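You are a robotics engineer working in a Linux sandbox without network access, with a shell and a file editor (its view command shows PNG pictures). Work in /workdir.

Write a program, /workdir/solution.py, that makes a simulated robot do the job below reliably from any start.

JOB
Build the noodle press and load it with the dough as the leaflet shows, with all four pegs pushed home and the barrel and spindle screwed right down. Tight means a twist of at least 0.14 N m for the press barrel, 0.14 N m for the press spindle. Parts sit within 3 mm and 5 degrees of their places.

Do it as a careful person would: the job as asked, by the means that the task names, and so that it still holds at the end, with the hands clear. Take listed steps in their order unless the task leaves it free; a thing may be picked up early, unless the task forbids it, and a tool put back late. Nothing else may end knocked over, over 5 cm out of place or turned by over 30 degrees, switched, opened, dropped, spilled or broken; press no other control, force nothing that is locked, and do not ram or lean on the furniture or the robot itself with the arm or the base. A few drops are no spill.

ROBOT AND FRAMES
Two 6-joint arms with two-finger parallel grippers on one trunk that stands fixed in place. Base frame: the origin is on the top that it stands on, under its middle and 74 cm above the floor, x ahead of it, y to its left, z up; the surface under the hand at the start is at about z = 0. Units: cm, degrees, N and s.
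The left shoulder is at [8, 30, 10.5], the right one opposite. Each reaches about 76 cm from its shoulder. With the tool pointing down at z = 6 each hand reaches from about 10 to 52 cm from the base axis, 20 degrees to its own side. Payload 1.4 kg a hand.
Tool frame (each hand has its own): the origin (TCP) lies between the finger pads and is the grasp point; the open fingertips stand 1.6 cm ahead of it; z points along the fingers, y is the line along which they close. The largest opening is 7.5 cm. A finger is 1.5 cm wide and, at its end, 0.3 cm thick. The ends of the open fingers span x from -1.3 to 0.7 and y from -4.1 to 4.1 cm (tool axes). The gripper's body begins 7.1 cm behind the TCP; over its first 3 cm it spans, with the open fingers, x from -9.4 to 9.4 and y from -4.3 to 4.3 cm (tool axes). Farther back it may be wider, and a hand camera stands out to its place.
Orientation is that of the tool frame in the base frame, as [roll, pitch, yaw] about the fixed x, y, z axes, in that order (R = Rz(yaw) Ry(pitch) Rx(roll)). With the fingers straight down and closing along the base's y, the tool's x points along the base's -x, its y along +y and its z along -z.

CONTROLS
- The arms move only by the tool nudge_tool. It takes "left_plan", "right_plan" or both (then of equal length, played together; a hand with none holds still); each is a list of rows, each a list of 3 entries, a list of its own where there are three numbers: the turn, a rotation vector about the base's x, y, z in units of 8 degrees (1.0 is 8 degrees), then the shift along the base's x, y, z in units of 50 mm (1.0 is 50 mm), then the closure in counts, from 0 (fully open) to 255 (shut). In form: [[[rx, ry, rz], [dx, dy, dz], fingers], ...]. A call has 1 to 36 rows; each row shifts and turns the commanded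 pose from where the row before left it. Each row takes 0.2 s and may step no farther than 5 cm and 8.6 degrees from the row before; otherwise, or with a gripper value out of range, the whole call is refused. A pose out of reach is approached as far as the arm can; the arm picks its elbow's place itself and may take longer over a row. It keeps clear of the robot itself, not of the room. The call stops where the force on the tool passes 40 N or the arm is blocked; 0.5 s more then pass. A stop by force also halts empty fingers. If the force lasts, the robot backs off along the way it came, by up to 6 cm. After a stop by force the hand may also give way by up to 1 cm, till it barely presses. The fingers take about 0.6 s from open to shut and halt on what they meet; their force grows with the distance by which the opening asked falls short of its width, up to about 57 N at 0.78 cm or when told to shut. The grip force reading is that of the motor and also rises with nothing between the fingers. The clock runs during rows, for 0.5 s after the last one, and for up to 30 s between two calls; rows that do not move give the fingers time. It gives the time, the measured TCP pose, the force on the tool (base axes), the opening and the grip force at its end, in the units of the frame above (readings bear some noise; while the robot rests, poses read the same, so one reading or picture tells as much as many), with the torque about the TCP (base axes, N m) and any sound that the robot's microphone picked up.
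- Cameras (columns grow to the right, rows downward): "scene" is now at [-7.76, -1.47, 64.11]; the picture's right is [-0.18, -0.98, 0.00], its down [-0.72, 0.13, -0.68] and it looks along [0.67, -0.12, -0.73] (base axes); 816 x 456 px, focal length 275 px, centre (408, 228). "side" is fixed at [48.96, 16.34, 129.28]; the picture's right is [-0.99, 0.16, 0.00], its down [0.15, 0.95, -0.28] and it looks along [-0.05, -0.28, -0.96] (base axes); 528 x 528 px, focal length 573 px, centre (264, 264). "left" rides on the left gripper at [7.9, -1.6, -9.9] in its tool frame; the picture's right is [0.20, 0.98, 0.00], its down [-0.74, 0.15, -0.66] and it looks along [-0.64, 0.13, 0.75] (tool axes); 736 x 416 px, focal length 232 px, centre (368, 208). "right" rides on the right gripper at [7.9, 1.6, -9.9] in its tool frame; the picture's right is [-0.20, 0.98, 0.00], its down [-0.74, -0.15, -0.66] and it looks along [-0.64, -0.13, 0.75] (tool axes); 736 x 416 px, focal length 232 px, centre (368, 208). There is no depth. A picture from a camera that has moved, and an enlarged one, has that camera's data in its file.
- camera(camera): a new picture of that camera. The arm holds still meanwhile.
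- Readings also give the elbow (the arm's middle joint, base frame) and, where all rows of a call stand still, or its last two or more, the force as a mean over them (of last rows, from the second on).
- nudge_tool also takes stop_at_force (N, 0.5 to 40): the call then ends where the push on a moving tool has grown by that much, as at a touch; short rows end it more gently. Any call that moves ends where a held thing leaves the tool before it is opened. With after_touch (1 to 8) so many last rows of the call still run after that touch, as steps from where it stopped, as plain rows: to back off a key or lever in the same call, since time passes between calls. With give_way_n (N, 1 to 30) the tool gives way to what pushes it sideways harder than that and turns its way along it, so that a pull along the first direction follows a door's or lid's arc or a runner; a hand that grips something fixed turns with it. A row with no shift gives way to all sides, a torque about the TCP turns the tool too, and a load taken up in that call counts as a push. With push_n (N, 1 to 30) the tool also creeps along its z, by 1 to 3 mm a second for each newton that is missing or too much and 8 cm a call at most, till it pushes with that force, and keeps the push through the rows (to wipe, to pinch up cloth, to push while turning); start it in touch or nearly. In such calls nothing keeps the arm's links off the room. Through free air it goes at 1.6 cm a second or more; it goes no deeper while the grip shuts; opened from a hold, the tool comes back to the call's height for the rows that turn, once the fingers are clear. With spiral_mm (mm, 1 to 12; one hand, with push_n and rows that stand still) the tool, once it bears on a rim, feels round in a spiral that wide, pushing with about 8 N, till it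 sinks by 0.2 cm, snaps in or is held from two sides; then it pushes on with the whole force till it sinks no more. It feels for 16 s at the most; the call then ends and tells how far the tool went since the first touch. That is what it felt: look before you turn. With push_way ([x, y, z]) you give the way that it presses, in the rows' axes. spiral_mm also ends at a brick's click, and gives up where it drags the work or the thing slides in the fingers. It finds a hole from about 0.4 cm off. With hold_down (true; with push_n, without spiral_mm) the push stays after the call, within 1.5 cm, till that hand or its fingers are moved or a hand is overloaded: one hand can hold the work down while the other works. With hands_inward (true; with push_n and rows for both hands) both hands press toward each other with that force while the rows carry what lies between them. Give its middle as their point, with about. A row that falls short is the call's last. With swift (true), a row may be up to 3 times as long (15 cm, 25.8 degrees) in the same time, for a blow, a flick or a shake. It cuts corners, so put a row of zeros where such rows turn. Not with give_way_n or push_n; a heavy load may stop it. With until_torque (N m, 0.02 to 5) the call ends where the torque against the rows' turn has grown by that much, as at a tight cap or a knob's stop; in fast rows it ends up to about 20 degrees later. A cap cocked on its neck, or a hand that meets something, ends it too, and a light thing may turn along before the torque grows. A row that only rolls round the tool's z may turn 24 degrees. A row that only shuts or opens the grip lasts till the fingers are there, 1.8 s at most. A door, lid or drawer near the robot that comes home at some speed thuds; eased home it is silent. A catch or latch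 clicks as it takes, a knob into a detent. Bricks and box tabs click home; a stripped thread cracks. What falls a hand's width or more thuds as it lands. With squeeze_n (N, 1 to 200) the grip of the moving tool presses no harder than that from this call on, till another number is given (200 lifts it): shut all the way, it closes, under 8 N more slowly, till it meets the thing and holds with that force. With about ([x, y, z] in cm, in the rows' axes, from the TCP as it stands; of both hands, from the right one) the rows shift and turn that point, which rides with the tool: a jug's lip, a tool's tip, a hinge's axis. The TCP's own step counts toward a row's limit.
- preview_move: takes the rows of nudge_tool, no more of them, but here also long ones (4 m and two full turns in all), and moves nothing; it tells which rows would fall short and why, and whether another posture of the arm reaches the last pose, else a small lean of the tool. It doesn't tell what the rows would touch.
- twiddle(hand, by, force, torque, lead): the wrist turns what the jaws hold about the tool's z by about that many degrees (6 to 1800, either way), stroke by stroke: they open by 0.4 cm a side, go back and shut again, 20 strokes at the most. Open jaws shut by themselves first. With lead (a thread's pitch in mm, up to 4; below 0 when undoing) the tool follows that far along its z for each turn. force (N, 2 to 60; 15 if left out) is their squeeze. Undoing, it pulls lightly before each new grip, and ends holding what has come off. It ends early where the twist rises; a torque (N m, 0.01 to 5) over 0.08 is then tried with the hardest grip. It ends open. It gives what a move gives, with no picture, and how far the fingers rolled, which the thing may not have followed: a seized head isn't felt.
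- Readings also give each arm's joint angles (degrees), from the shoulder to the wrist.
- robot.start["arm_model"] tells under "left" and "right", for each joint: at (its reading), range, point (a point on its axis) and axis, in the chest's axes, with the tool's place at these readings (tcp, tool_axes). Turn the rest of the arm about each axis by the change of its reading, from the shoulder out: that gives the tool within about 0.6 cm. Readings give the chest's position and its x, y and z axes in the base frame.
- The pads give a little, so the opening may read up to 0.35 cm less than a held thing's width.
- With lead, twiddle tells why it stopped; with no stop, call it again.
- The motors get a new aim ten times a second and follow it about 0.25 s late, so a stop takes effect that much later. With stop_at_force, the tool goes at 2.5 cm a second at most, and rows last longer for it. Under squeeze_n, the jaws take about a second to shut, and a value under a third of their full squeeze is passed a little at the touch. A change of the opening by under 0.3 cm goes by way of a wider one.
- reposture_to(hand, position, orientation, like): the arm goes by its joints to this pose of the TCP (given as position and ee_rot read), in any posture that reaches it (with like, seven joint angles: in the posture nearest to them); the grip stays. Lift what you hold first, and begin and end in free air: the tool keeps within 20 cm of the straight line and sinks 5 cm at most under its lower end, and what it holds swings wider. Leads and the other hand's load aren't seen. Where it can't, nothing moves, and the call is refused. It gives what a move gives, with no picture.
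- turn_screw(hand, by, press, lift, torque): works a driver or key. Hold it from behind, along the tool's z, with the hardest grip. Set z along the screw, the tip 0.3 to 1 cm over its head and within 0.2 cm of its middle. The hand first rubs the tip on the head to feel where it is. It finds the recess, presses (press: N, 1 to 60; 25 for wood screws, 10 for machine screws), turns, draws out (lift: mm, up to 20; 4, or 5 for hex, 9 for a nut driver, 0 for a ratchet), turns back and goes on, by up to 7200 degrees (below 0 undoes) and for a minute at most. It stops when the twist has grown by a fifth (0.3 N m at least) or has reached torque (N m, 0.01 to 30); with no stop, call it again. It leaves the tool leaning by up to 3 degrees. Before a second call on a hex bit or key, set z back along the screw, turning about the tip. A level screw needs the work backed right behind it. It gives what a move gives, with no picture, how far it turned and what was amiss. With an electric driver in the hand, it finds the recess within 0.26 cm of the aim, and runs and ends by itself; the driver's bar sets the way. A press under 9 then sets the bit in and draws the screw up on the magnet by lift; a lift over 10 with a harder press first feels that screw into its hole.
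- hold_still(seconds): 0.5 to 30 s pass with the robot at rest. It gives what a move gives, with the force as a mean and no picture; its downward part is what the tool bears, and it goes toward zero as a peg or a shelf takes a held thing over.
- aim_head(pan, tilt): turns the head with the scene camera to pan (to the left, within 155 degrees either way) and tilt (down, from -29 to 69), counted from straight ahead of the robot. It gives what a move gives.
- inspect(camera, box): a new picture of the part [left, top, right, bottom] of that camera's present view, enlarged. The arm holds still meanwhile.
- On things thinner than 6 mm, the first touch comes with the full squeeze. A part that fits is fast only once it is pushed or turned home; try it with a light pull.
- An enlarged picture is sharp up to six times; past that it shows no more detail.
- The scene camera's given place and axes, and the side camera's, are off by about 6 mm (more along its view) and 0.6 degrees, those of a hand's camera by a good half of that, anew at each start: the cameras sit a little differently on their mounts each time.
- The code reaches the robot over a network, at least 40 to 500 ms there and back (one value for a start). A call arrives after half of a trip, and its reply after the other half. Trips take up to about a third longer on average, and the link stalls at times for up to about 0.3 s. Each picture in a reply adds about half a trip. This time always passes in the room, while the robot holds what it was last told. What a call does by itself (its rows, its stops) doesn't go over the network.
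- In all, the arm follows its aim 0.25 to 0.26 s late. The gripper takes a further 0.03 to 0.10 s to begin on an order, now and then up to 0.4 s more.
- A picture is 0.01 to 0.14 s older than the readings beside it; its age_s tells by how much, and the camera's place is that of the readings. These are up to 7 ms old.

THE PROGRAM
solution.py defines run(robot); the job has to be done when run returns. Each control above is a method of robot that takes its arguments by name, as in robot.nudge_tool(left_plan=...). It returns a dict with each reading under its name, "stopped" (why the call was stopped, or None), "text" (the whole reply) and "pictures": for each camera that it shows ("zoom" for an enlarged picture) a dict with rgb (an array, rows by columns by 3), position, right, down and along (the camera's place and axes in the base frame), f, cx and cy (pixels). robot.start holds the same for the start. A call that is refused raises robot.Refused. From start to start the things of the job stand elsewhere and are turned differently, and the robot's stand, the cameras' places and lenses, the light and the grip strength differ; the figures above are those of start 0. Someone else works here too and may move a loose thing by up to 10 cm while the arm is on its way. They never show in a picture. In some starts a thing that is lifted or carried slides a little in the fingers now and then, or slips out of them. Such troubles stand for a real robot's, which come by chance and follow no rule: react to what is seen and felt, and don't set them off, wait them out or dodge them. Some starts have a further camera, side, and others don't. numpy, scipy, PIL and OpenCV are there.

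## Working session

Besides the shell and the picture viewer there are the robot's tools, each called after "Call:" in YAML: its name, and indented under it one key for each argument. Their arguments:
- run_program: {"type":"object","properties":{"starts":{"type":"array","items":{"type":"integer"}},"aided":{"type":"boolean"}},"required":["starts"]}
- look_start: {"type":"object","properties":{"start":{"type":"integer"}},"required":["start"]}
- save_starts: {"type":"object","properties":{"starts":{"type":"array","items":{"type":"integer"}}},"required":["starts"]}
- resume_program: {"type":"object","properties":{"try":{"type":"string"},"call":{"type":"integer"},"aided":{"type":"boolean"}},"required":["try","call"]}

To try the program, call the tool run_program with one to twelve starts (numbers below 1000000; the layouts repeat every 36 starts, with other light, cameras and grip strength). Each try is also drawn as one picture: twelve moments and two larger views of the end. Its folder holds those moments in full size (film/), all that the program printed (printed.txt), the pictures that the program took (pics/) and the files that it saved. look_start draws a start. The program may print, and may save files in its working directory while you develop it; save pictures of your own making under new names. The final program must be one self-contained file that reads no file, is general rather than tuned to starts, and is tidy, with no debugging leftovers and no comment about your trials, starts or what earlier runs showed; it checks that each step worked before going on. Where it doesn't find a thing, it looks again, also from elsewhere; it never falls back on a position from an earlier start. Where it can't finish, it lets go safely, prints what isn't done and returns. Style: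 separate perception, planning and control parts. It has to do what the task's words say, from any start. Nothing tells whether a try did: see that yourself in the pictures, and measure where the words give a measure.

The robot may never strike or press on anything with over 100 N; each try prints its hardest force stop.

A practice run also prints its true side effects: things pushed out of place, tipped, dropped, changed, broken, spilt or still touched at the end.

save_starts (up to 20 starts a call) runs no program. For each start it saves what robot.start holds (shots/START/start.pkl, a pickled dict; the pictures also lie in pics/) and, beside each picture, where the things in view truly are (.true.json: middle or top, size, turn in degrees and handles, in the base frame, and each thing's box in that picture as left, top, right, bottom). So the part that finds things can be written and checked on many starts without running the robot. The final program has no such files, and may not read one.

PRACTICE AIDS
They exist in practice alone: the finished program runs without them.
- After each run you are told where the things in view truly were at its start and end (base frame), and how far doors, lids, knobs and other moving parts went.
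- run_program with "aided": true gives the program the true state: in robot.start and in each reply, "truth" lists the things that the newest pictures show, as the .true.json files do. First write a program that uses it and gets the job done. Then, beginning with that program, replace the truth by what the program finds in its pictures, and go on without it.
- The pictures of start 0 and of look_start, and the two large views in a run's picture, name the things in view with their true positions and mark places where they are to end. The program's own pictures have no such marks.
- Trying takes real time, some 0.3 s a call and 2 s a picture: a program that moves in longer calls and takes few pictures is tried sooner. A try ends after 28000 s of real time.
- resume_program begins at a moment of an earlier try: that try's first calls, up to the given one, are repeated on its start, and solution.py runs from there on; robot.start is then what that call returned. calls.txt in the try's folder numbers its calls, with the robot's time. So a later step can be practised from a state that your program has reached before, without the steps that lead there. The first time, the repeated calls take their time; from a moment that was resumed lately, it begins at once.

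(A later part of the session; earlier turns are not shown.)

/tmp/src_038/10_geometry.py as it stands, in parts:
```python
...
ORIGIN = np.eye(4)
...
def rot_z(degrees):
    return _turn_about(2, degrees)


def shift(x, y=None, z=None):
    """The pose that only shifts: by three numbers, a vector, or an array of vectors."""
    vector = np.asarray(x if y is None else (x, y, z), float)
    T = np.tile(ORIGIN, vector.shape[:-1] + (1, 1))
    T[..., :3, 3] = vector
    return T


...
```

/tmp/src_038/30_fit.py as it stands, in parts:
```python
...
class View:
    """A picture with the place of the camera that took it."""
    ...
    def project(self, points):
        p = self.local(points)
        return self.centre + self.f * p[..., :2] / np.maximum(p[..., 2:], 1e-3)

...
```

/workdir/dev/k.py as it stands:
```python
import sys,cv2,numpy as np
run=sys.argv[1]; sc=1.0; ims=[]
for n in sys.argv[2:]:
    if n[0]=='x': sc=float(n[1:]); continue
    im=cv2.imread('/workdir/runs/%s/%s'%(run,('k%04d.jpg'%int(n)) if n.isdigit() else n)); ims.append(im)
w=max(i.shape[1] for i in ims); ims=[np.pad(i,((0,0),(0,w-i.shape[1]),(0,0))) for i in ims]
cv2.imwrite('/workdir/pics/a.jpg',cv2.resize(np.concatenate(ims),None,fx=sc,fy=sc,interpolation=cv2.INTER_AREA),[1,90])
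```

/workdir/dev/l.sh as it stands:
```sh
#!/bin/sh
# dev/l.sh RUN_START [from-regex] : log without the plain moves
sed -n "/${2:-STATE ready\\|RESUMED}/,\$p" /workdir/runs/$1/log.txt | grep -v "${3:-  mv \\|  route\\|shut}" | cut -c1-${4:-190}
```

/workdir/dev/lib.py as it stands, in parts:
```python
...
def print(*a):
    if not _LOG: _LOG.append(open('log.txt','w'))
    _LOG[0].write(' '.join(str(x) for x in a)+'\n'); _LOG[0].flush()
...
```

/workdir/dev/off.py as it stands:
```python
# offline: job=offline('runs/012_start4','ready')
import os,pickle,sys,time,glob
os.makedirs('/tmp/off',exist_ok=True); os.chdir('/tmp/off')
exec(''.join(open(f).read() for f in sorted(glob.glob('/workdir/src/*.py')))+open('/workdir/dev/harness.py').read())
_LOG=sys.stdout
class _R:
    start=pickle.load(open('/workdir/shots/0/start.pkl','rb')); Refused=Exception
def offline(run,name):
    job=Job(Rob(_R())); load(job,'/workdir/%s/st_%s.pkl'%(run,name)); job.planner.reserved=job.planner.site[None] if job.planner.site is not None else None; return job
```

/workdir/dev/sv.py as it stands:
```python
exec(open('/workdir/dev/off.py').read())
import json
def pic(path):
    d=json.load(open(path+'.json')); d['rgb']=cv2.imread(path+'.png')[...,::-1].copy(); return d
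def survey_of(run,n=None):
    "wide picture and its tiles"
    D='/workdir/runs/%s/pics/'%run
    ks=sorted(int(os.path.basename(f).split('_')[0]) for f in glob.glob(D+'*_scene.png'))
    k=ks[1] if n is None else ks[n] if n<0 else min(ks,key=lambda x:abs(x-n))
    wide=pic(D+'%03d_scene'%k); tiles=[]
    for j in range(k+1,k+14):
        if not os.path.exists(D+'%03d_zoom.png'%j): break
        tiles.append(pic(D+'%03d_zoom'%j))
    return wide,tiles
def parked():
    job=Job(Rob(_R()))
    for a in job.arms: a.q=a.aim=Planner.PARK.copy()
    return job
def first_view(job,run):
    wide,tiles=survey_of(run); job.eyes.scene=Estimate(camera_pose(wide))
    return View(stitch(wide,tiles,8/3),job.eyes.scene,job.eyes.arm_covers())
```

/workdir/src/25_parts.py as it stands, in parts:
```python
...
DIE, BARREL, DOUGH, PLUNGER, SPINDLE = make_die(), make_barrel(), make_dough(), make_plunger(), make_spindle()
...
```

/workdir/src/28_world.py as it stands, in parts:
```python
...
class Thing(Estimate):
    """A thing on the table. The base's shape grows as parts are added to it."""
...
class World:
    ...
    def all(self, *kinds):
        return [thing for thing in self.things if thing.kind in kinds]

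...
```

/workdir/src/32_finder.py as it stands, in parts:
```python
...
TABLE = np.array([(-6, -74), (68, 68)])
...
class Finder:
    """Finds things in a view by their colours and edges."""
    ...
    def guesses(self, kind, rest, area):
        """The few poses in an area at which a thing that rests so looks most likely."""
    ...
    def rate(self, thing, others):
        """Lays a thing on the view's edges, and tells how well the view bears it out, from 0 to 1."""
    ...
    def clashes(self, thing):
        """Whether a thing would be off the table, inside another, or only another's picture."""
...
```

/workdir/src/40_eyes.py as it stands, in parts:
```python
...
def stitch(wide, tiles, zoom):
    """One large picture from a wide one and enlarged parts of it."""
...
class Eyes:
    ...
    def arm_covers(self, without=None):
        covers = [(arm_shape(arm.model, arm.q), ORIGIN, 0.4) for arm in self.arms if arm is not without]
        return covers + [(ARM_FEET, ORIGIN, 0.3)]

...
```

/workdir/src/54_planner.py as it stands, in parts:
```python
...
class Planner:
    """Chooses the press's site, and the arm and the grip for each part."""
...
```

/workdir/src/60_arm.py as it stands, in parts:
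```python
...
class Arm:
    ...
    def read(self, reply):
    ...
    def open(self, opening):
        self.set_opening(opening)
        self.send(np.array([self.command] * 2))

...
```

```bash
cd /workdir; export OMP_NUM_THREADS=1; cat > /tmp/t2.py <<'E'
exec(open('/workdir/dev/sv.py').read())
ims=[]
for run,c in (('040_start23',(48.2,-25,4.4)),('040_start24',(48.2,-45,4.4))):
    job=offline('runs/'+run,'ready'); W=job.world
    for a in job.arms: a.q=a.aim=Planner.PARK.copy()
    wide,tiles=survey_of(run); v=View(stitch(wide,tiles,8/3),job.eyes.scene,job.eyes.arm_covers())
    print([(t.kind.name,np.round(t.centre,1)) for t in W.all(SPINDLE)])
    W.things=[t for t in W.things if t.kind is not SPINDLE]
    F=Finder(v,W)
    for T in F.guesses(SPINDLE,ORIGIN,TABLE):
        t=Thing(SPINDLE,T); r=F.rate(t,W.things); print(np.round(T[:3,3],1),np.round(t.T[:3,3],1),round(r,2),F.clashes(t))
    t=Thing(SPINDLE,shift(c[0],c[1],0.5)@rot_z(-90)); r=F.rate(t,W.things); print('true',np.round(t.T[:3,3],1),round(r,2),F.clashes(t))
    p=v.project(np.array(c)).astype(int); ims.append(cv2.resize(v.rgb[p[1]-60:p[1]+60,p[0]-70:p[0]+70],None,fx=4,fy=4,interpolation=cv2.INTER_CUBIC))
cv2.imwrite('/workdir/pics/a.jpg',np.concatenate(ims,1)[...,::-1])
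E
python /tmp/t2.py; grep -h "spindle" shots/*/pics/000_scene.true.json 2>/dev/null | head -3; ls shots | head -40
```

```text
[]
[12.8  0.4  0. ] [13.   0.4  0. ] 0.39 True
[13.2  0.4  0. ] [13.   0.4  0. ] 0.39 True
[ 48.8 -25.2   0.5] [ 48.8 -25.    0.5] 0.78 True
[ 48.8 -25.2   0.5] [ 48.8 -25.    0.5] 0.78 True
true [ 48.9 -25.    0.5] 0.78 True
[('spindle', array([ 55.9, -46.4,   1.6]))]
[ 48.4 -44.8   0.5] [ 48.5 -44.9   0.5] 0.74 True
[ 48.  -44.8   0.5] [ 48.6 -44.9   0.5] 0.72 True
[ 48.4 -44.8   0.5] [ 48.6 -44.9   0.5] 0.74 True
[ 33.2 -42.4   0.5] [ 33.1 -42.4   0.5] 0.3 True
true [ 48.5 -44.8   0.5] 0.74 True
{"time_s": 0.0, "things": [{"name": "press base", "centre": [55.2, -8.8, 1.6], "size": [23.0, 11.0, 3.2], "yaw": 91.0, "tilt": 0, "foot_top_z": [0.0, 3.2], "box": [359, 202, 435, 240]}, {"name": "press post", "centre": [48.8, 22.8, 13.3], "size": [1.6, 5.6, 25.3], "yaw": -94.0, "tilt": 0, "foot_top_z": [0.6, 25.9], "box": [257, 178, 296, 252]}, {"name": "press post", "centre": [48.2, 13.8, 13.3], "size": [1.6, 5.6, 25.3], "yaw": -94.0, "tilt": 0, "foot_top_z": [0.6, 25.9], "box": [297, 176, 326, 250]}, {"name": "steel bowl", "centre": [46.7, -42.0, 2.7], "size": [10.0, 9.8, 4.4], "yaw": -90.0, "tilt": 0, "foot_top_z": [0.5, 4.9], "box": [489, 207, 522, 234]}, {"name": "press bed", "centre": [39.0, 19.0, 1.8], "size": [23.0, 5.6, 2.6], "yaw": -94.0, "tilt": 0, "foot_top_z": [0.5, 3.1], "box": [257, 260, 347, 288]}, {"name": "noodle die", "centre": [47.9, -24.3, 0.8], "size": [3.9, 3.9, 1.5], "yaw": 87.0, "tilt": 0, "foot_top_z": [0.0, 1.5], "box": [442, 226, 454, 236]}, {"name": "rice dough", "centre": [33.8, -54.2, 1.9], "size": [3.6, 3.6, 2.8], "yaw": 6.0, "tilt": 0, "foot_top_z": [0.5, 3.3], "box": [553, 244, 569, 258]}, {"name": "press plunger", "centre":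 [24.0, -25.1, 2.4], "size": [3.8, 3.8, 4.8], "yaw": -163.0, "tilt": 0, "foot_top_z": [0.0, 4.8], "box": [468, 287, 484, 306]}, {"name": "press beam", "centre": [31.8, 18.9, 1.5], "size": [23.0, 4.2, 2.0], "yaw": -92.0, "tilt": 0, "foot_top_z": [0.5, 2.5], "box": [251, 282, 348, 312]}, {"name": "press peg", "centre": [28.2, -43.5, 1.4], "size": [4.8, 1.6, 1.8], "yaw": 52.0, "tilt": 0, "foot_top_z": [0.5, 2.3], "box": [525, 270, 546, 281]}, {"name": "press peg", "centre": [24.2, -50.4, 1.4], "size": [4.8, 1.6, 1.8], "yaw": 31.0, "tilt": 0, "foot_top_z": [0.5, 2.3], "box": [557, 276, 578, 291]}, {"name": "press peg", "centre": [14.5, -35.8, 0.9], "size": [4.8, 1.6, 1.8], "yaw": 85.0, "tilt": 0, "foot_top_z": [0.0, 1.8], "box": [521, 321, 542, 331]}, {"name": "press peg", "centre": [12.8, -56.0, 0.9], "size": [4.8, 1.6, 1.8], "yaw": 31.0, "tilt": 0, "foot_top_z": [0.0, 1.8], "box": [602, 313, 627, 330]}, {"name": "press barrel", "centre": [37.9, -44.9, 3.6], "size": [4.8, 4.8, 6.2], "yaw": -89.0, "tilt": 0, "foot_top_z": [0.5, 6.7], "box": [515, 228, 538, 254]}, {"name": "press spindle", "centre": [47.7, -65.7, 3.9], "size": [6.0, 3.0, 7.7], "yaw": -16.0, "tilt": 0, "foot_top_z": [0.0, 7.7], "box": [566, 196, 582, 219]}, {"name": "frame tray", "centre": [37.5, 19.1, 1.4], "size": [26.0, 34.0, 2.7], "yaw": -94.0, "tilt": 0, "foot_top_z": [0.0, 2.7], "box": [234, 229, 353, 348]}]}
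{"time_s": 0.0, "things": [{"name": "press base", "centre": [17.2, 13.3, 1.6], "size": [23.0, 11.0, 3.2], "yaw": 174.0, "tilt": 0, "foot_top_z": [0.0, 3.2], "box": [309, 186, 387, 300]}, {"name": "press post", "centre": [53.9, 57.1, 13.3], "size": [1.6, 5.6, 25.3], "yaw": -88.0, "tilt": 0, "foot_top_z": [0.6, 25.9]}, {"name": "press post", "centre": [54.2, 48.1, 13.3], "size": [1.6, 5.6, 25.3], "yaw": -88.0, "tilt": 0, "foot_top_z": [0.6, 25.9], "box": [184, 33, 232, 110]}, {"name": "steel bowl", "centre": [52.0, 23.6, 2.2], "size": [10.0, 9.8, 4.4], "yaw": 31.0, "tilt": 0, "foot_top_z": [0.0, 4.4], "box": [301, 89, 342, 125]}, {"name": "press bed", "centre": [44.6, 52.3, 1.8], "size": [23.0, 5.6, 2.6], "yaw": -88.0, "tilt": 0, "foot_top_z": [0.5, 3.1], "box": [210, 122, 254, 146]}, {"name": "noodle die", "centre": [46.7, -37.9, 0.8], "size": [3.9, 3.9, 1.5], "yaw": -79.0, "tilt": 0, "foot_top_z": [0.0, 1.5], "box": [564, 125, 582, 140]}, {"name": "rice dough", "centre": [32.9, -24.2, 1.9], "size": [3.6, 3.6, 2.8], "yaw": 102.0, "tilt": 0, "foot_top_z": [0.5, 3.3], "box": [516, 167, 535, 186]}, {"name": "press plunger", "centre": [47.0, -11.1, 2.9], "size": [3.8, 3.8, 4.8], "yaw": -157.0, "tilt": 0, "foot_top_z": [0.5, 5.3], "box": [455, 115, 471, 137]}, {"name": "press beam", "centre": [31.9, 51.5, 1.5], "size": [23.0, 4.2, 2.0], "yaw": -78.0, "tilt": 0, "foot_top_z": [0.5, 2.5], "box": [132, 160, 244, 195]}, {"name": "press peg", "centre": [28.7, -17.8, 1.4], "size": [4.8, 1.6, 1.8], "yaw": -90.0, "tilt": 0, "foot_top_z": [0.5, 2.3], "box": [486, 188, 509, 198]}, {"name": "press peg", "centre": [28.7, -23.7, 1.4], "size": [4.8, 1.6, 1.8], "yaw": 90.0, "tilt": 0, "foot_top_z": [0.5, 2.3], "box": [513, 189, 537, 199]}, {"name": "press peg", "centre": [12.3, -10.3, 0.9],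 "size": [4.8, 1.6, 1.8], "yaw": -156.0, "tilt": 0, "foot_top_z": [0.0, 1.8], "box": [458, 252, 474, 277]}, {"name": "press peg", "centre": [10.2, -16.3, 0.9], "size": [4.8, 1.6, 1.8], "yaw": 82.0, "tilt": 0, "foot_top_z": [0.0, 1.8], "box": [486, 271, 513, 282]}, {"name": "press barrel", "centre": [37.3, -16.2, 3.6], "size": [4.8, 4.8, 6.2], "yaw": -178.0, "tilt": 0, "foot_top_z": [0.5, 6.7], "box": [476, 138, 504, 173]}, {"name": "press spindle", "centre": [44.7, -25.9, 4.4], "size": [6.0, 3.0, 7.7], "yaw": -94.0, "tilt": 0, "foot_top_z": [0.5, 8.2], "box": [519, 112, 547, 141]}, {"name": "fittings tray", "centre": [37.2, -17.5, 1.6], "size": [26.0, 34.0, 3.1], "yaw": -90.0, "tilt": 0, "foot_top_z": [0.0, 3.1], "box": [435, 108, 561, 231]}]}
{"time_s": 0.0, "things": [{"name": "press base", "centre": [58.8, 24.8, 1.6], "size": [23.0, 11.0, 3.2], "yaw": -83.0, "tilt": 0, "foot_top_z": [0.0, 3.2], "box": [309, 130, 395, 164]}, {"name": "press post", "centre": [47.6, 57.2, 13.3], "size": [1.6, 5.6, 25.3], "yaw": -90.0, "tilt": 0, "foot_top_z": [0.6, 25.9], "box": [169, 76, 227, 166]}, {"name": "press post", "centre": [47.7, 48.2, 13.3], "size": [1.6, 5.6, 25.3], "yaw": -90.0, "tilt": 0, "foot_top_z": [0.6, 25.9], "box": [209, 79, 265, 172]}, {"name": "steel bowl", "centre": [37.7, 5.6, 2.2], "size": [10.0, 9.8, 4.4], "yaw": -27.0, "tilt": 0, "foot_top_z": [0.0, 4.4], "box": [391, 188, 434, 226]}, {"name": "press bed", "centre": [38.2, 52.6, 1.8], "size": [23.0, 5.6, 2.6], "yaw": -90.0, "tilt": 0, "foot_top_z": [0.5, 3.1], "box": [187, 180, 277, 208]}, {"name": "noodle die", "centre": [11.7, -15.9, 0.8], "size": [3.9, 3.9, 1.5], "yaw": 113.0, "tilt": 0, "foot_top_z": [0.0, 1.5], "box": [497, 321, 519, 342]}, {"name": "rice dough", "centre": [38.3, -24.0, 1.9], "size": [3.6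, 3.6, 2.8], "yaw": 67.0, "tilt": 0, "foot_top_z": [0.5, 3.3], "box": [529, 212, 547, 230]}, {"name": "press plunger", "centre": [43.1, 26.8, 2.4], "size": [3.8, 3.8, 4.8], "yaw": -156.0, "tilt": 0, "foot_top_z": [0.0, 4.8], "box": [326, 176, 341, 196]}, {"name": "press beam", "centre": [29.2, 52.5, 1.5], "size": [23.0, 4.2, 2.0], "yaw": -90.0, "tilt": 0, "foot_top_z": [0.5, 2.5], "box": [193, 210, 263, 235]}, {"name": "press peg", "centre": [28.7, -17.8, 1.4], "size": [4.8, 1.6, 1.8], "yaw": -90.0, "tilt": 0, "foot_top_z": [0.5, 2.3], "box": [501, 249, 524, 259]}, {"name": "press peg", "centre": [26.4, -29.2, 1.4], "size": [4.8, 1.6, 1.8], "yaw": -3.0, "tilt": 0, "foot_top_z": [0.5, 2.3], "box": [562, 260, 574, 282]}, {"name": "press peg", "centre": [12.3, -7.4, 0.9], "size": [4.8, 1.6, 1.8], "yaw": -160.0, "tilt": 0, "foot_top_z": [0.0, 1.8], "box": [456, 309, 469, 336]}, {"name": "press peg", "centre": [23.3, -21.2, 1.4], "size": [4.8, 1.6, 1.8], "yaw": 67.0, "tilt": 0, "foot_top_z": [0.5, 2.3], "box": [518, 273, 544, 288]}, {"name": "press barrel", "centre": [35.7, -17.5, 3.6], "size": [4.8, 4.8, 6.2], "yaw": -90.0, "tilt": 0, "foot_top_z": [0.5, 6.7], "box": [498, 206, 527, 239]}, {"name": "press spindle", "centre": [37.6, -35.5, 3.9], "size": [6.0, 3.0, 7.7], "yaw": -125.0, "tilt": 0, "foot_top_z": [0.0, 7.7], "box": [582, 208, 613, 235]}, {"name": "fittings tray", "centre": [37.2, -17.5, 1.6], "size": [26.0, 34.0, 3.1], "yaw": -90.0, "tilt": 0, "foot_top_z": [0.0, 3.1], "box": [451, 168, 577, 298]}]}
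0
1
10
11
12
13
14
15
16
17
18
19
2
20
21
22
23
24
25
3
4
5
6
7
8
9
```

View /workdir/pics/a.jpg

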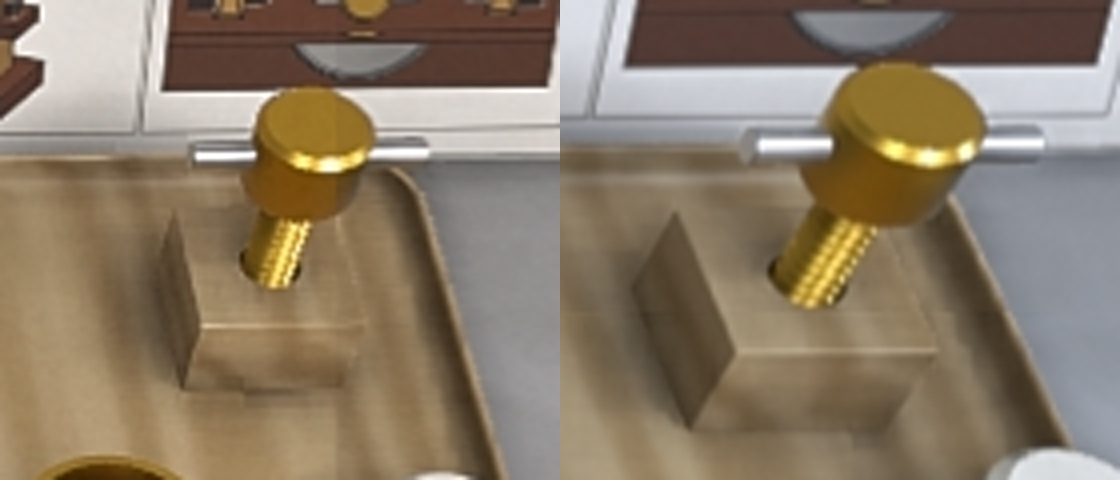

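```bash
cd /workdir; grep "MISHAP\|STOPPED\|PLAN\|FOUND\|LOOK.*die" runs/040_start10/log.txt | cut -c1-230 | head -30; dev/l.sh 040_start21 "STATE t07" "  route\|shut" 200 | head -90 | grep -v "  mv " ; dev/l.sh 040_start21 "STATE t07" "  route" 160 | sed -n 25,45p
```

```text
#17 t15   FOUND 15 cpu 5.1
#36 t55  PLAN left plunger (43.16 26.60 -0.03 y27.5 t0.0) cost 1.0 grip 1 w2.0 tool tilt 20 head -2 put (13.00 56.00 0.00 y0.0 t0.0) cpu 1.2
#52 t96  PLAN left bowl (37.70 5.52 -0.13 y6.3 t0.6) cost 1.1 grip 0 w0.3 tool tilt 6 head 45 put (9.50 10.50 0.00 y0.0 t0.0) cpu 1.5
#54 t102 MISHAP Mishap the bowl is not where it was approach < pick < make < place_base < insist
#66 t108   FOUND [('bowl', '(33.06 8.21 -0.08 y11.1 t0.4)')] cpu 0.3
#66 t108  PLAN left bowl (33.06 8.21 -0.08 y11.1 t0.4) cost 1.0 grip 0 w0.3 tool tilt 7 head 19 put (9.50 10.50 0.00 y0.0 t0.0) cpu 1.6
#81 t140  PLAN base left cost 2.62 17 of 17 tilt 40 (58.89 24.59 0.00 y96.7 t0.0) (33.50 10.00 0.00 y104.0 t0.0) cpu 0.1
#98 t177  PLAN left post (47.65 57.03 0.58 y90.6 t0.1) cost 1.3 grip 0 w1.6 tool tilt 60 head 1 put None cpu 0.0
#117 t213  PLAN left post (47.74 48.03 0.57 y90.6 t0.1) cost 2.1 grip 0 w1.6 tool tilt 60 head 1 put None cpu 0.0
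#153 t289  PLAN left bowl (9.50 10.50 0.00 y30.0 t0.0) cost 1.5 grip 2 w0.3 tool tilt 31 head -122 put None cpu 0.1
#171 t326  PLAN left bed (38.23 52.46 0.48 y90.3 t0.1) cost 0.6 grip 29 w3.9 tool tilt 47 head -15 put None cpu 0.0
#195 t372  PLAN right peg (26.29 -29.46 0.50 y-2.9 t0.0) cost 6.1 grip 1 w1.6 tool tilt 0 head -3 put (23.50 -35.00 0.00 y40.0 t0.0) cpu 2.2
#212 t411  PLAN right peg (23.50 -35.00 0.00 y40.0 t0.0) cost 3.7 grip 5 w1.6 tool tilt 47 head 40 put None cpu 0.1
#228 t436 MISHAP Mishap the first lower peg and its place are not both in sight line_up < insert < fit_part < do_step < insist
#231 t442 MISHAP Mishap the peg cannot be set down there put_down < clear_hands < take_stock < insist
#242 t462   FOUND [('peg', '(43.30 -17.92 0.51 y20.1 t0.0)')] cpu 0.3
#253 t466   FOUND 6 cpu 5.1
#253 t466  PLAN right peg (27.68 -20.97 0.50 y-51.8 t0.0) cost 5.6 grip 5 w1.6 tool tilt 47 head -52 put None cpu 0.1
#290 t542  PLAN left peg (12.18 -7.62 -0.01 y-160.5 t0.0) cost 4.6 grip 5 w1.6 tool tilt 47 head -160 put None cpu 0.1
#332 t631 MISHAP Stuck no arm can take the die and bring it to its place move_to_seat < take_for < fit_part < do_step < insist
#344 t639   FOUND [] cpu 0.0
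#344 t639 MISHAP Stuck no arm can take the die and bring it to its place move_to_seat < take_for < fit_part < do_step < insist
#354 t639   FOUND [] cpu 0.0
#354 t639 MISHAP Stuck no arm can take the die and bring it to its place move_to_seat < take_for < fit_part < do_step < insist
#364 t639   FOUND [] cpu 0.0
#364 t639 MISHAP Stuck no arm can take the die and bring it to its place move_to_seat < take_for < fit_part < do_step < insist
#374 t639   FOUND [] cpu 0.0
#374 t639 MISHAP Stuck no arm can take the die and bring it to its place move_to_seat < take_for < fit_part < do_step < insist
#384 t639   FOUND [] cpu 0.0
#384 t639 MISHAP Stuck no arm can take the die and bring it to its place move_to_seat < take_for < fit_part < do_step < insist
#395 t716 STATE t07 real 798 rss 365
#395 t716  PLAN right dough (37.87 -24.59 0.39 y-29.7 t0.2) cost 2.1 grip 3 w3.6 tool tilt 45 head 75 put None cpu 0.1
#399 t726   LOOK k0399 right True q mera=0.74 sure=0.70 tool [0.00 -0.04 -0.11 | 0.0 -0.1 -0.1] dough[-0.01 0.60 -0.04 | -0.1 -0.0 -0.0]  cpu 0.2
#402 t728   LOOK k0402 right True q mera=0.77 sure=0.74 tool [-0.02 -0.05 -0.02 | 0.1 -0.0 -0.0] dough[-0.03 -0.11 0.01 | -0.1 -0.1 0.0]  cpu 0.2
#411 t745   LOOK k0411 right True q held=0.59 mera=0.79 sure=0.83 tool [0.20 0.01 0.04 | 0.1 0.0 0.1] base[-0.07 0.02 0.01 | -0.1 -0.1 -0.0] held [-0.04 0.04 -0.06 | 0.4 -0.4 -0.4] cpu 0.2
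#417 t763  WIGGLE dough 3.12 dist 3.52
#418 t765  PUSHED dough True dist 3.74
#424 t775   CHECK k0424 dough True
#424 t775 STATE s08 real 859 rss 365
#424 t775  PLAN left plunger (9.50 -7.00 0.00 y-135.0 t0.0) cost 0.4 grip 2 w2.0 tool tilt 32 head -135 put None cpu 0.1
#427 t782   LOOK k0427 left True q mera=0.84 sure=0.87 tool [0.03 0.12 -0.01 | -0.1 -0.2 0.2] plunger[-0.02 -0.17 0.03 | -0.1 0.0 0.0]  cpu 0.1
#434 t798   LOOK k0434 left True q held=0.85 mera=0.80 sure=0.81 tool [-0.05 -0.13 0.01 | 0.0 0.0 -0.2] base[0.09 -0.00 0.02 | -0.1 -0.1 0.1] held [-0.02 -0.01 -0.05 | -0.0 -0.1 0.0] cpu 0.2
#438 t812  WIGGLE plunger -0.00 dist 0.68
#439 t813  PUSHED plunger False dist 0.63
#442 t815   LOOK k0442 left True q held=0.85 mera=0.80 sure=0.80 tool [0.03 -0.06 -0.00 | -0.0 0.0 -0.0] base[0.03 -0.04 0.00 | 0.0 -0.0 0.0] held [0.00 -0.01 -0.01 | 0.1 0.1 -0.1] cpu 0.2
#448 t833  WIGGLE plunger -0.12 dist 0.65
#449 t834  PUSHED plunger False dist 0.63
#452 t836   LOOK k0452 left True q held=0.86 mera=0.80 sure=0.80 tool [0.01 -0.06 0.01 | -0.0 0.0 -0.0] base[0.05 -0.02 -0.00 | -0.0 0.0 0.1] held [0.01 -0.00 -0.00 | -0.0 0.0 0.0] cpu 0.2
#456 t849  WIGGLE plunger -0.10 dist 0.73
#457 t850  PUSHED plunger False dist 0.71
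#460 t852   LOOK k0460 left True q held=0.85 mera=0.80 sure=0.81 tool [0.02 -0.06 0.00 | -0.0 -0.0 -0.1] base[0.03 -0.01 0.00 | 0.0 -0.0 0.1] held [0.01 -0.00 -0.00 | -0.0 0.0 0.0] cpu 0.2
#464 t866  WIGGLE plunger -0.13 dist 0.76
#465 t867  PUSHED plunger False dist 0.73
#466 t869 MISHAP Mishap the plunger does not go in insert < fit_part < do_step < insist
#469 t876   LOOK k0469 left True q held=0.83 mera=0.78 tool [0.01 -0.13 0.03 | 0.2 -0.3 0.0]  held [-0.03 0.01 0.05 | -0.1 0.1 0.1] cpu 0.1
#485 t888   REVIEW missing [] cpu 0.4
#485 t888   FOUND [] cpu 0.0
#485 t888  PLAN left plunger (51.50 17.50 0.00 y-60.0 t0.0) cost 0.7 grip 3 w2.0 tool tilt 45 head -60 put None cpu 0.0
#488 t894   LOOK k0488 left True q mera=0.79 sure=0.85 tool [0.08 -0.00 0.01 | 0.1 -0.2 0.2] plunger[0.05 -0.01 -0.03 | -0.0 -0.1 0.0]  cpu 0.2
#497 t912   LOOK k0497 left True q held=0.85 mera=0.80 sure=0.81 tool [0.07 -0.02 -0.02 | 0.0 0.1 0.0] base[-0.05 0.05 0.01 | 0.0 -0.1 0.0] held [-0.01 -0.01 0.05 | 0.0 0.2 -0.0] cpu 0.2
#422 t770    mv r free (30.61 8.88 21.86 y-151.6 t135.7) miss [0.05 -0.01 -0.02 | -0.2 -0.1 -0.0] F [1.2, 0.9, 0.3] M [0.01, 0.01, 0.01] op 4.56 
#423 t775    mv r free (28.85 -43.19 34.54 y153.9 t130.6) miss [0.14 0.05 0.25 | -0.2 -0.5 -0.4] F [-0.5, 0.3, 0.2] M [0.01, -0.01, -0.03] op 4.56 
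#424 t775   CHECK k0424 dough True
#424 t775 STATE s08 real 859 rss 365
#424 t775  PLAN left plunger (9.50 -7.00 0.00 y-135.0 t0.0) cost 0.4 grip 2 w2.0 tool tilt 32 head -135 put None cpu 0.1
#425 t782    mv l free (11.51 -4.92 8.21 y45.1 t147.8) miss [0.05 0.11 0.13 | -0.4 -0.1 0.4] F [-0.4, 0.3, 0.0] M [0.01, -0.01, -0.02] op 3.79 
#427 t782   LOOK k0427 left True q mera=0.84 sure=0.87 tool [0.03 0.12 -0.01 | -0.1 -0.2 0.2] plunger[-0.02 -0.17 0.03 | -0.1 0.0 0.0]  cpu 0.1
#428 t784    mv l free (10.46 -6.17 5.77 y45.9 t148.1) miss [0.03 0.06 -0.04 | 0.3 0.1 0.8] F [0.7, 0.2, -0.3] M [0.0, 0.01, 0.03] op 3.79 
#429 t786    mv l free (9.85 -6.86 4.43 y45.2 t147.9) miss [0.04 -0.01 0.03 | 0.1 0.2 0.1] F [0.2, 0.9, -0.2] M [0.0, -0.01, -0.02] op 3.79 
#430 t788    shut left (25,) 1.90 22.90
#431 t790    mv l free (9.75 -6.83 6.47 y45.1 t148.1) miss [-0.01 0.07 -0.32 | 0.2 0.0 0.1] F [0.2, 0.0, -2.2] M [0.01, -0.02, 0.0] op 1.90 
#432 t798    mv l free (33.46 10.74 22.29 y179.2 t148.2) miss [0.05 0.04 0.13 | -0.3 -0.0 0.5] F [-1.2, 0.0, 0.8] M [0.0, 0.0, -0.01] op 1.90 
#434 t798   LOOK k0434 left True q held=0.85 mera=0.80 sure=0.81 tool [-0.05 -0.13 0.01 | 0.0 0.0 -0.2] base[0.09 -0.00 0.02 | -0.1 -0.1 0.1] held [-0.02 -0.01 
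#435 t800    mv l free (33.50 10.86 21.32 y178.6 t148.1) miss [-0.02 0.03 -0.06 | 0.2 -0.1 -0.0] F [0.2, -0.8, 0.5] M [0.03, -0.01, 0.02] op 1.90 
#436 t802    mv l CONT (33.53 10.90 20.33 y179.6 t146.7) miss [0.01 0.08 1.28 | -1.4 -1.5 -0.1] F [-1.8, -0.6, 3.6] M [0.05, 0.02, 0.01] op 1.90 
#438 t812    mv l CONT (33.60 10.82 20.03 y179.2 t147.2) miss [0.08 -0.00 0.68 | -0.8 -0.9 -0.1] F [-0.4, -0.2, 2.5] M [-0.01, 0.03, 0.01] op 1.90 
#438 t812  WIGGLE plunger -0.00 dist 0.68
#439 t813    mv l CONT (33.57 10.84 19.98 y179.4 t146.9) miss [0.05 0.02 0.92 | -1.1 -1.3 -0.1] F [-1.3, 0.8, 3.0] M [-0.05, 0.01, 0.02] op 1.90 
#439 t813  PUSHED plunger False dist 0.63
#440 t815    mv l free (33.49 10.91 22.02 y178.6 t148.6) miss [-0.03 0.07 -0.10 | 0.2 0.4 -0.0] F [-0.7, 1.1, -1.0] M [-0.03, -0.02, 0.0] op 1.90 
#442 t815   LOOK k0442 left True q held=0.85 mera=0.80 sure=0.80 tool [0.03 -0.06 -0.00 | -0.0 0.0 -0.0] base[0.03 -0.04 0.00 | 0.0 -0.0 0.0] held [0.00 -0.01 -
```

View /workdir/runs/040_start10/film.png

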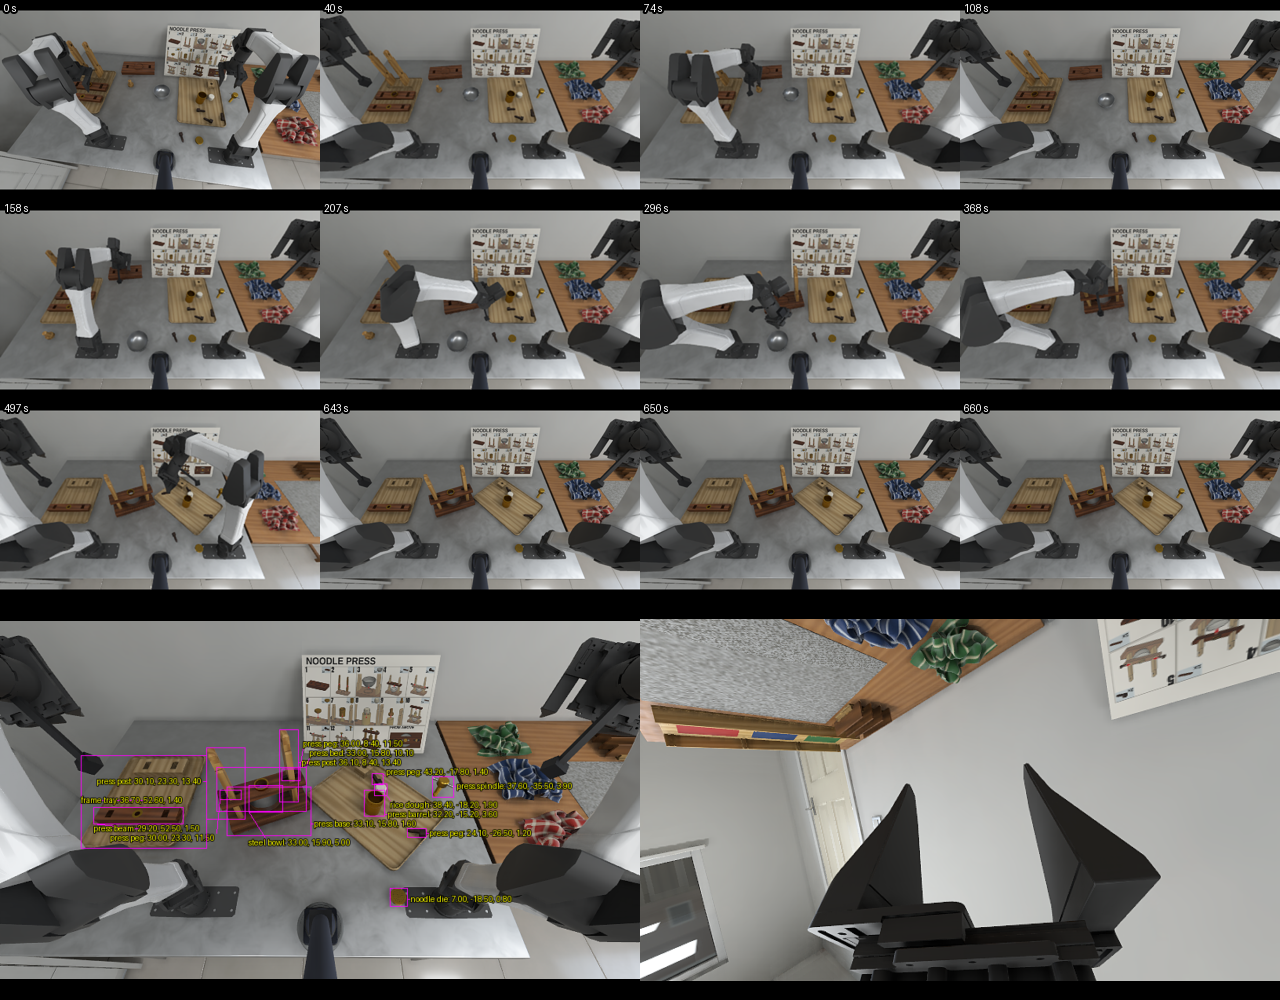

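```bash
cd /workdir; sed -n '/^#195 /,/^#242 /p' runs/040_start10/log.txt | cut -c1-215; python dev/k.py 040_start10 200 228 x0.55
```

```text
#195 t372   CHECK k0195 bed q mera=0.78 sure=0.77 sure=0.80 [0.00 -0.01 -0.00 | -0.2 -0.0 -0.2] (0.00 -0.01 8.80 y179.8 t0.2) True
#195 t372 STATE s03 real 439 rss 360
#195 t372  PLAN right peg (26.29 -29.46 0.50 y-2.9 t0.0) cost 6.1 grip 1 w1.6 tool tilt 0 head -3 put (23.50 -35.00 0.00 y40.0 t0.0) cpu 2.2
#195 t372    route 3 cpu 0.3
#196 t379    mv l free (28.22 43.47 35.72 y-141.7 t126.0) miss [0.07 0.11 -0.19 | -0.2 0.1 0.3] F [0.5, -0.5, -0.1] M [0.0, 0.02, 0.01] op 4.95 
#197 t382    mv r free (24.79 -29.37 6.84 y176.9 t179.8) miss [0.10 0.01 -0.00 | 0.2 0.1 -0.2] F [-0.6, -0.8, 0.4] M [0.01, 0.02, 0.03] op 3.40 
#199 t382   LOOK k0199 right True q mera=0.81 sure=0.84 tool [-0.04 -0.16 -0.24 | 0.0 -0.0 0.0] peg[-0.03 0.03 0.03 | -0.0 0.0 -0.6]  cpu 0.1
#200 t385    mv r free (24.58 -29.28 4.14 y176.6 t179.6) miss [-0.08 0.04 -0.05 | 0.3 0.2 0.1] F [-0.8, 0.2, -0.1] M [-0.01, 0.0, -0.01] op 3.40 
#201 t387    mv r free (24.67 -29.25 2.51 y176.6 t179.8) miss [0.01 0.08 -0.01 | 0.0 0.1 0.1] F [-0.6, 0.3, 0.1] M [0.02, -0.01, -0.01] op 3.40 
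#202 t393    shut right (200.0,) 1.80 53.00
#203 t395    mv r free (24.46 -29.31 4.30 y178.0 t179.3) miss [-0.20 0.02 -0.58 | -0.0 0.6 1.5] F [-0.4, -0.1, -5.8] M [-0.11, 0.06, 0.28] op 1.80 
#203 t395    route 3 cpu 0.1
#204 t398    mv r free (23.21 -36.36 4.08 y-145.4 t176.9) miss [0.93 -0.37 -0.35 | -1.3 -2.8 -5.4] F [3.4, -1.0, -3.6] M [0.0, 0.02, -0.86] op 1.93 
#205 t398   LOOK k0205 right True q held=0.81 mera=0.46 tool [-0.07 0.20 -0.29 | -0.0 -0.2 -0.5]  held [-0.05 0.06 0.10 | 0.4 -0.1 2.1] cpu 0.2
#206 t400    mv r free (22.73 -36.31 2.72 y-139.9 t179.3) miss [0.42 -0.12 -0.20 | -0.0 -1.2 -2.0] F [3.1, -3.0, -4.5] M [-0.03, -0.12, -0.83] op 2.10 
#207 t403    mv shake [0.35 -0.06 -0.11 | -0.4 -0.9 -1.6] off 0.49
#208 t405    mv shake [0.37 -0.05 -0.06 | -0.3 -1.0 -1.7] off 0.51
#209 t407    mv r CONT (22.62 -36.23 2.45 y-139.6 t179.3) miss [0.31 -0.05 0.47 | -0.2 -1.2 -1.7] F [1.7, -0.5, 3.9] M [-0.09, -0.12, -0.87] op 2.10 
#210 t408    mv r CONT (22.62 -36.24 2.46 y-139.6 t179.3) miss [0.31 -0.05 0.47 | -0.2 -1.2 -1.7] F [2.0, -0.8, 3.0] M [-0.06, -0.07, -0.86] op 2.10 
#212 t411    mv r free (21.77 -35.88 6.81 y-135.6 t177.9) miss [-0.59 0.32 0.18 | 0.6 1.4 2.3] F [-0.2, 0.2, -1.3] M [-0.05, -0.02, -0.01] op 3.30 
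#212 t411  PLAN right peg (23.50 -35.00 0.00 y40.0 t0.0) cost 3.7 grip 5 w1.6 tool tilt 47 head 40 put None cpu 0.1
#212 t411    route 4 cpu 0.1
#213 t416    mv r free (19.15 -38.64 4.98 y-140.3 t132.9) miss [-0.09 0.01 -0.08 | 0.2 -0.0 -0.2] F [-0.6, -0.5, 0.1] M [0.02, 0.03, -0.05] op 3.30 
#215 t416   LOOK k0215 right True q mera=0.67 sure=0.72 tool [0.26 0.23 -0.12 | -0.1 0.2 0.4] peg[0.80 0.53 0.33 | -0.0 0.0 -0.9]  cpu 0.2
#216 t418    mv r free (19.90 -38.01 5.08 y-141.5 t132.9) miss [-0.06 -0.02 -0.16 | 0.3 0.1 -0.2] F [-0.3, -0.8, 0.9] M [0.03, 0.0, 0.0] op 3.30 
#218 t418   LOOK k0218 right True q mera=0.65 sure=0.83 tool [0.08 0.03 -0.08 | 0.0 0.2 0.0] peg[-0.39 -0.31 0.06 | -0.0 0.0 -1.1]  cpu 0.2
#219 t420    mv r free (19.52 -38.07 5.21 y-141.6 t133.2) miss [0.01 0.14 -0.10 | -0.2 0.0 0.4] F [0.4, -0.3, 0.3] M [-0.01, -0.01, 0.0] op 3.30 
#221 t420   LOOK k0221 right True q mera=0.69 sure=0.83 tool [-0.21 -0.15 -0.06 | 0.1 0.1 -0.0] peg[-0.27 -0.26 -0.04 | -0.1 -0.0 -1.1]  cpu 0.2
#222 t422    mv r free (20.76 -37.22 3.41 y-142.9 t133.3) miss [0.01 -0.02 -0.05 | -0.2 0.1 0.1] F [-0.8, -0.5, 0.8] M [-0.03, 0.01, 0.03] op 3.30 
#223 t425    mv r free (21.72 -36.53 2.22 y-143.6 t133.0) miss [-0.01 -0.06 -0.08 | 0.1 -0.0 -0.4] F [0.0, -0.5, 0.5] M [-0.01, 0.03, 0.0] op 3.30 
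#224 t428    shut right (200.0,) 1.82 53.30
#225 t430    mv r free (21.72 -36.42 4.30 y-146.0 t133.6) miss [-0.09 -0.01 -0.40 | 0.7 1.1 -1.6] F [0.1, -0.2, -5.2] M [-0.07, 0.03, -0.42] op 1.82 
#225 t430    route 3 cpu 0.1
#226 t436    mv r free (36.78 -4.32 13.35 y-77.8 t132.0) miss [-0.12 -0.01 -0.05 | 0.1 0.1 -0.2] F [-1.5, 0.0, -0.7] M [-0.03, -0.01, 0.01] op 1.50 
#228 t436   LOOK k0228 right False q held=0.74 mera=0.62 sure=0.44 tool [0.06 -0.20 0.16 | -0.1 0.2 -0.1] base[0.00 0.00 0.00 | 0.0 0.0 0.0] held [0.07 0.00 0.06 | 1.0 -0.0 0.0] cpu 0.4
#228 t436 MISHAP Mishap the first lower peg and its place are not both in sight line_up < insert < fit_part < do_step < insist
#229 t438    mv r free (37.30 -6.31 17.58 y-78.1 t132.2) miss [0.08 -0.05 -0.01 | -0.1 -0.1 -0.1] F [-0.5, -0.6, -0.1] M [0.03, -0.02, 0.01] op 1.50 
#229 t438    route 3 cpu 0.1
#230 t442    mv r free (43.58 -19.31 5.10 y-119.3 t132.4) miss [0.25 0.08 0.35 | 0.1 -0.7 0.0] F [1.0, 0.2, 2.5] M [0.04, -0.01, 0.01] op 1.50 
#231 t442   LOOK k0231 right True q held=0.74 mera=0.35 tool [-0.06 0.02 0.08 | -0.1 0.0 0.1]  held [-2.60 -0.00 -0.45 | -1.1 0.1 0.0] cpu 0.2
#231 t442 MISHAP Mishap the peg cannot be set down there put_down < clear_hands < take_stock < insist
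#232 t445    mv r free (43.58 -19.39 9.45 y-119.7 t132.6) miss [0.06 -0.11 -0.22 | 0.0 0.2 -0.3] F [0.5, 0.0, -0.2] M [-0.01, -0.03, 0.0] op 1.50 
#232 t445    route 3 cpu 0.1
#233 t449    mv r free (41.07 -18.89 5.47 y-160.1 t160.1) miss [-0.08 -0.16 -0.25 | -0.1 0.1 -0.1] F [-0.7, -0.2, 1.4] M [0.04, 0.02, 0.0] op 1.50 
#234 t449   LOOK k0234 right True q held=0.85 mera=0.32 tool [0.00 0.00 0.00 | 0.0 0.0 0.0]  held [0.05 -0.00 -0.06 | -0.1 -0.0 0.0] cpu 0.2
#235 t451    mv r free (41.17 -18.66 4.38 y-159.9 t160.1) miss [-0.01 0.05 0.35 | -0.2 -0.0 -0.1] F [0.7, 0.2, 5.2] M [0.01, -0.09, -0.01] op 1.50 
#236 t453    mv shake [0.03 -0.02 0.34 | 0.0 -0.4 -0.1] off 0.39
#237 t455    mv shake [0.07 -0.00 0.33 | 0.3 -0.3 0.2] off 0.37
#238 t457    mv r CONT (41.27 -18.64 4.26 y-160.2 t159.1) miss [0.09 0.07 1.14 | 0.5 -0.8 -0.2] F [-2.3, -0.9, 8.8] M [0.07, -0.19, 0.05] op 1.50 
#239 t458    mv r CONT (41.32 -18.62 4.25 y-160.2 t158.9) miss [0.14 0.09 1.14 | 0.6 -1.0 -0.2] F [-2.6, -0.4, 9.4] M [0.07, -0.18, 0.01] op 1.50 
#241 t462    mv r free (41.30 -18.66 7.16 y-160.3 t160.5) miss [0.12 0.04 -0.57 | -0.0 0.5 -0.2] F [-0.1, -0.5, -0.3] M [0.0, 0.02, 0.0] op 3.40 
#242 t462   FOUND [('peg', '(43.30 -17.92 0.51 y20.1 t0.0)')] cpu 0.3[ WARN:0@0.007] global loadsave.cpp:275 findDecoder imread_('/workdir/runs/040_start10/k0200.jpg'): can't open/read file: check file path/integrity
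Traceback (most recent call last):
  File "/workdir/dev/k.py", line 6, in <module>
    w=max(i.shape[1] for i in ims); ims=[np.pad(i,((0,0),(0,w-i.shape[1]),(0,0))) for i in ims]
  File "/workdir/dev/k.py", line 6, in <genexpr>
    w=max(i.shape[1] for i in ims); ims=[np.pad(i,((0,0),(0,w-i.shape[1]),(0,0))) for i in ims]
          ^^^^^^^
AttributeError: 'NoneType' object has no attribute 'shape'
```

View /workdir/pics/a.jpg

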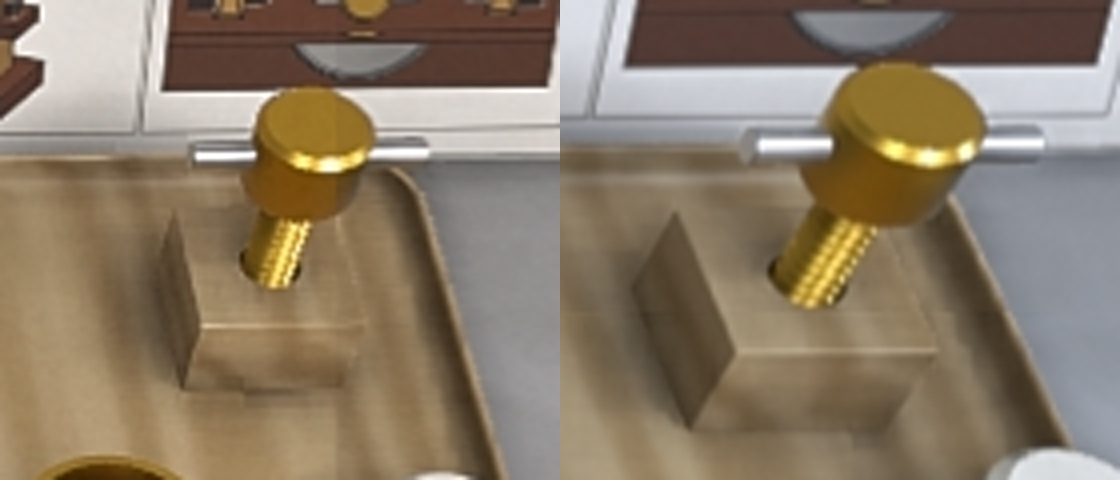

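```bash
cd /workdir; sed -n '/^#402 /,/^#424 /p' runs/040_start21/log.txt | cut -c1-175; python dev/k.py 040_start21 411 424 434 x0.7; ls runs/040_start21/pics | sed -n '1,400p' | tr '\n' ' ' | cut -c1-10 ; grep -h "PUSHED dough\|WIGGLE dough" runs/04*/log.txt runs/039*/log.txt runs/038*/log.txt | cut -d' ' -f3- | tr '\n' ';'
```

```text
#402 t728   LOOK k0402 right True q mera=0.77 sure=0.74 tool [-0.02 -0.05 -0.02 | 0.1 -0.0 -0.0] dough[-0.03 -0.11 0.01 | -0.1 -0.1 0.0]  cpu 0.2
#403 t730    mv r free (37.31 -25.83 4.45 y-104.7 t135.2) miss [-0.06 0.04 -0.06 | -0.1 0.1 0.1] F [0.6, -0.7, 0.6] M [0.02, -0.03, 0.02] op 5.44 
#404 t732    mv r free (37.74 -24.81 3.45 y-104.6 t135.2) miss [0.07 -0.08 0.13 | -0.1 -0.0 0.0] F [-0.1, -0.5, 0.3] M [0.04, -0.04, 0.0] op 5.44 
#405 t733    mv r free (37.62 -24.78 3.25 y-104.9 t135.3) miss [-0.05 -0.05 -0.06 | -0.2 0.2 -0.1] F [-0.1, -0.7, 1.0] M [0.02, -0.02, -0.04] op 5.44 
#407 t737    shut right (1,) 3.26 0.90
#408 t739    mv r free (37.75 -24.59 5.61 y-104.8 t135.2) miss [0.06 0.05 -0.10 | -0.1 0.3 0.2] F [-0.2, 1.0, -0.8] M [-0.01, 0.03, 0.02] op 3.26 
#408 t739    route 3 cpu 0.4
#409 t745    mv r free (33.29 10.30 20.35 y-151.2 t135.7) miss [-0.08 -0.14 -0.28 | -0.4 0.3 -0.1] F [-0.7, -1.3, -1.2] M [0.02, 0.01, 0.03] op 3.26 
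#411 t745   LOOK k0411 right True q held=0.59 mera=0.79 sure=0.83 tool [0.20 0.01 0.04 | 0.1 0.0 0.1] base[-0.07 0.02 0.01 | -0.1 -0.1 -0.0] held [-0.04 0.04 -0.06 | 0.4 -0.4 
#412 t747    mv r free (33.28 10.56 19.64 y-151.9 t135.8) miss [-0.03 0.14 -0.11 | -0.1 0.2 -0.1] F [0.6, 0.1, -0.3] M [-0.02, -0.03, 0.0] op 3.26 
#413 t749    mv shake [0.05 0.02 -0.15 | -0.1 0.1 -0.2] off 0.17
#414 t751    mv shake [0.03 0.02 0.04 | 0.5 -0.1 0.0] off 0.08
#415 t753    mv r CONT (33.41 10.57 18.82 y-152.3 t135.0) miss [0.10 0.16 0.47 | 0.7 -0.3 -0.0] F [1.0, 0.7, 1.0] M [0.0, 0.01, 0.04] op 3.25 
#417 t763    mv r CONT (33.46 10.49 18.44 y-152.4 t134.9) miss [0.15 0.07 0.39 | 0.7 -0.4 -0.2] F [-0.3, -0.8, 0.1] M [0.02, -0.01, 0.02] op 3.26 
#417 t763  WIGGLE dough 3.12 dist 3.52
#418 t765    mv r CONT (33.35 10.38 18.67 y-152.1 t135.2) miss [0.04 -0.04 0.32 | 0.4 -0.2 -0.1] F [0.6, -1.2, -1.6] M [-0.01, -0.02, -0.01] op 3.25 
#418 t765  PUSHED dough True dist 3.74
#419 t766    mv r CONT (33.26 10.36 18.89 y-151.9 t135.5) miss [-0.06 -0.06 0.22 | 0.1 -0.0 -0.1] F [-0.7, -1.4, -0.8] M [0.01, -0.02, 0.03] op 3.26 
#420 t767    mv r CONT (33.25 10.36 18.90 y-151.7 t135.5) miss [-0.07 -0.06 0.22 | -0.0 -0.1 -0.0] F [0.3, 0.9, -0.4] M [0.04, 0.0, -0.04] op 3.26 
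#422 t770    mv r free (30.61 8.88 21.86 y-151.6 t135.7) miss [0.05 -0.01 -0.02 | -0.2 -0.1 -0.0] F [1.2, 0.9, 0.3] M [0.01, 0.01, 0.01] op 4.56 
#422 t770    route 3 cpu 0.1
#423 t775    mv r free (28.85 -43.19 34.54 y153.9 t130.6) miss [0.14 0.05 0.25 | -0.2 -0.5 -0.4] F [-0.5, 0.3, 0.2] M [0.01, -0.01, -0.03] op 4.56 
#424 t775   CHECK k0424 dough True
000_left.j
 PUSHED dough True dist 3.19; PUSHED dough True dist 3.43; WIGGLE dough 3.12 dist 3.24; PUSHED dough True dist 3.55; PUSHED dough True dist 3.71; WIGGLE dough 3.12 dist 3.52; PUSHED dough True dist 3.74; PUSHED dough True dist 3.67; PUSHED dough True dist 3.44; WIGGLE dough 3.12 dist 3.05; PUSHED dough True dist 3.31; PUSHED dough True dist 3.59; WIGGLE dough 3.12 dist 3.45; PUSHED dough True dist 3.73; PUSHED dough True dist 3.58; PUSHED dough True dist 3.44; PUSHED dough True dist 3.45; PUSHED dough True dist 3.57; PUSHED dough True dist 3.66; PUSHED dough True dist 3.48; PUSHED dough True dist 3.59; PUSHED dough True dist 3.68; PUSHED dough True dist 3.48; PUSHED dough True dist 3.69; PUSHED dough True dist 3.45; PUSHED dough True dist 3.57; PUSHED dough True dist 3.74; WIGGLE dough 3.12 dist 3.16; PUSHED dough True dist 3.42;
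```

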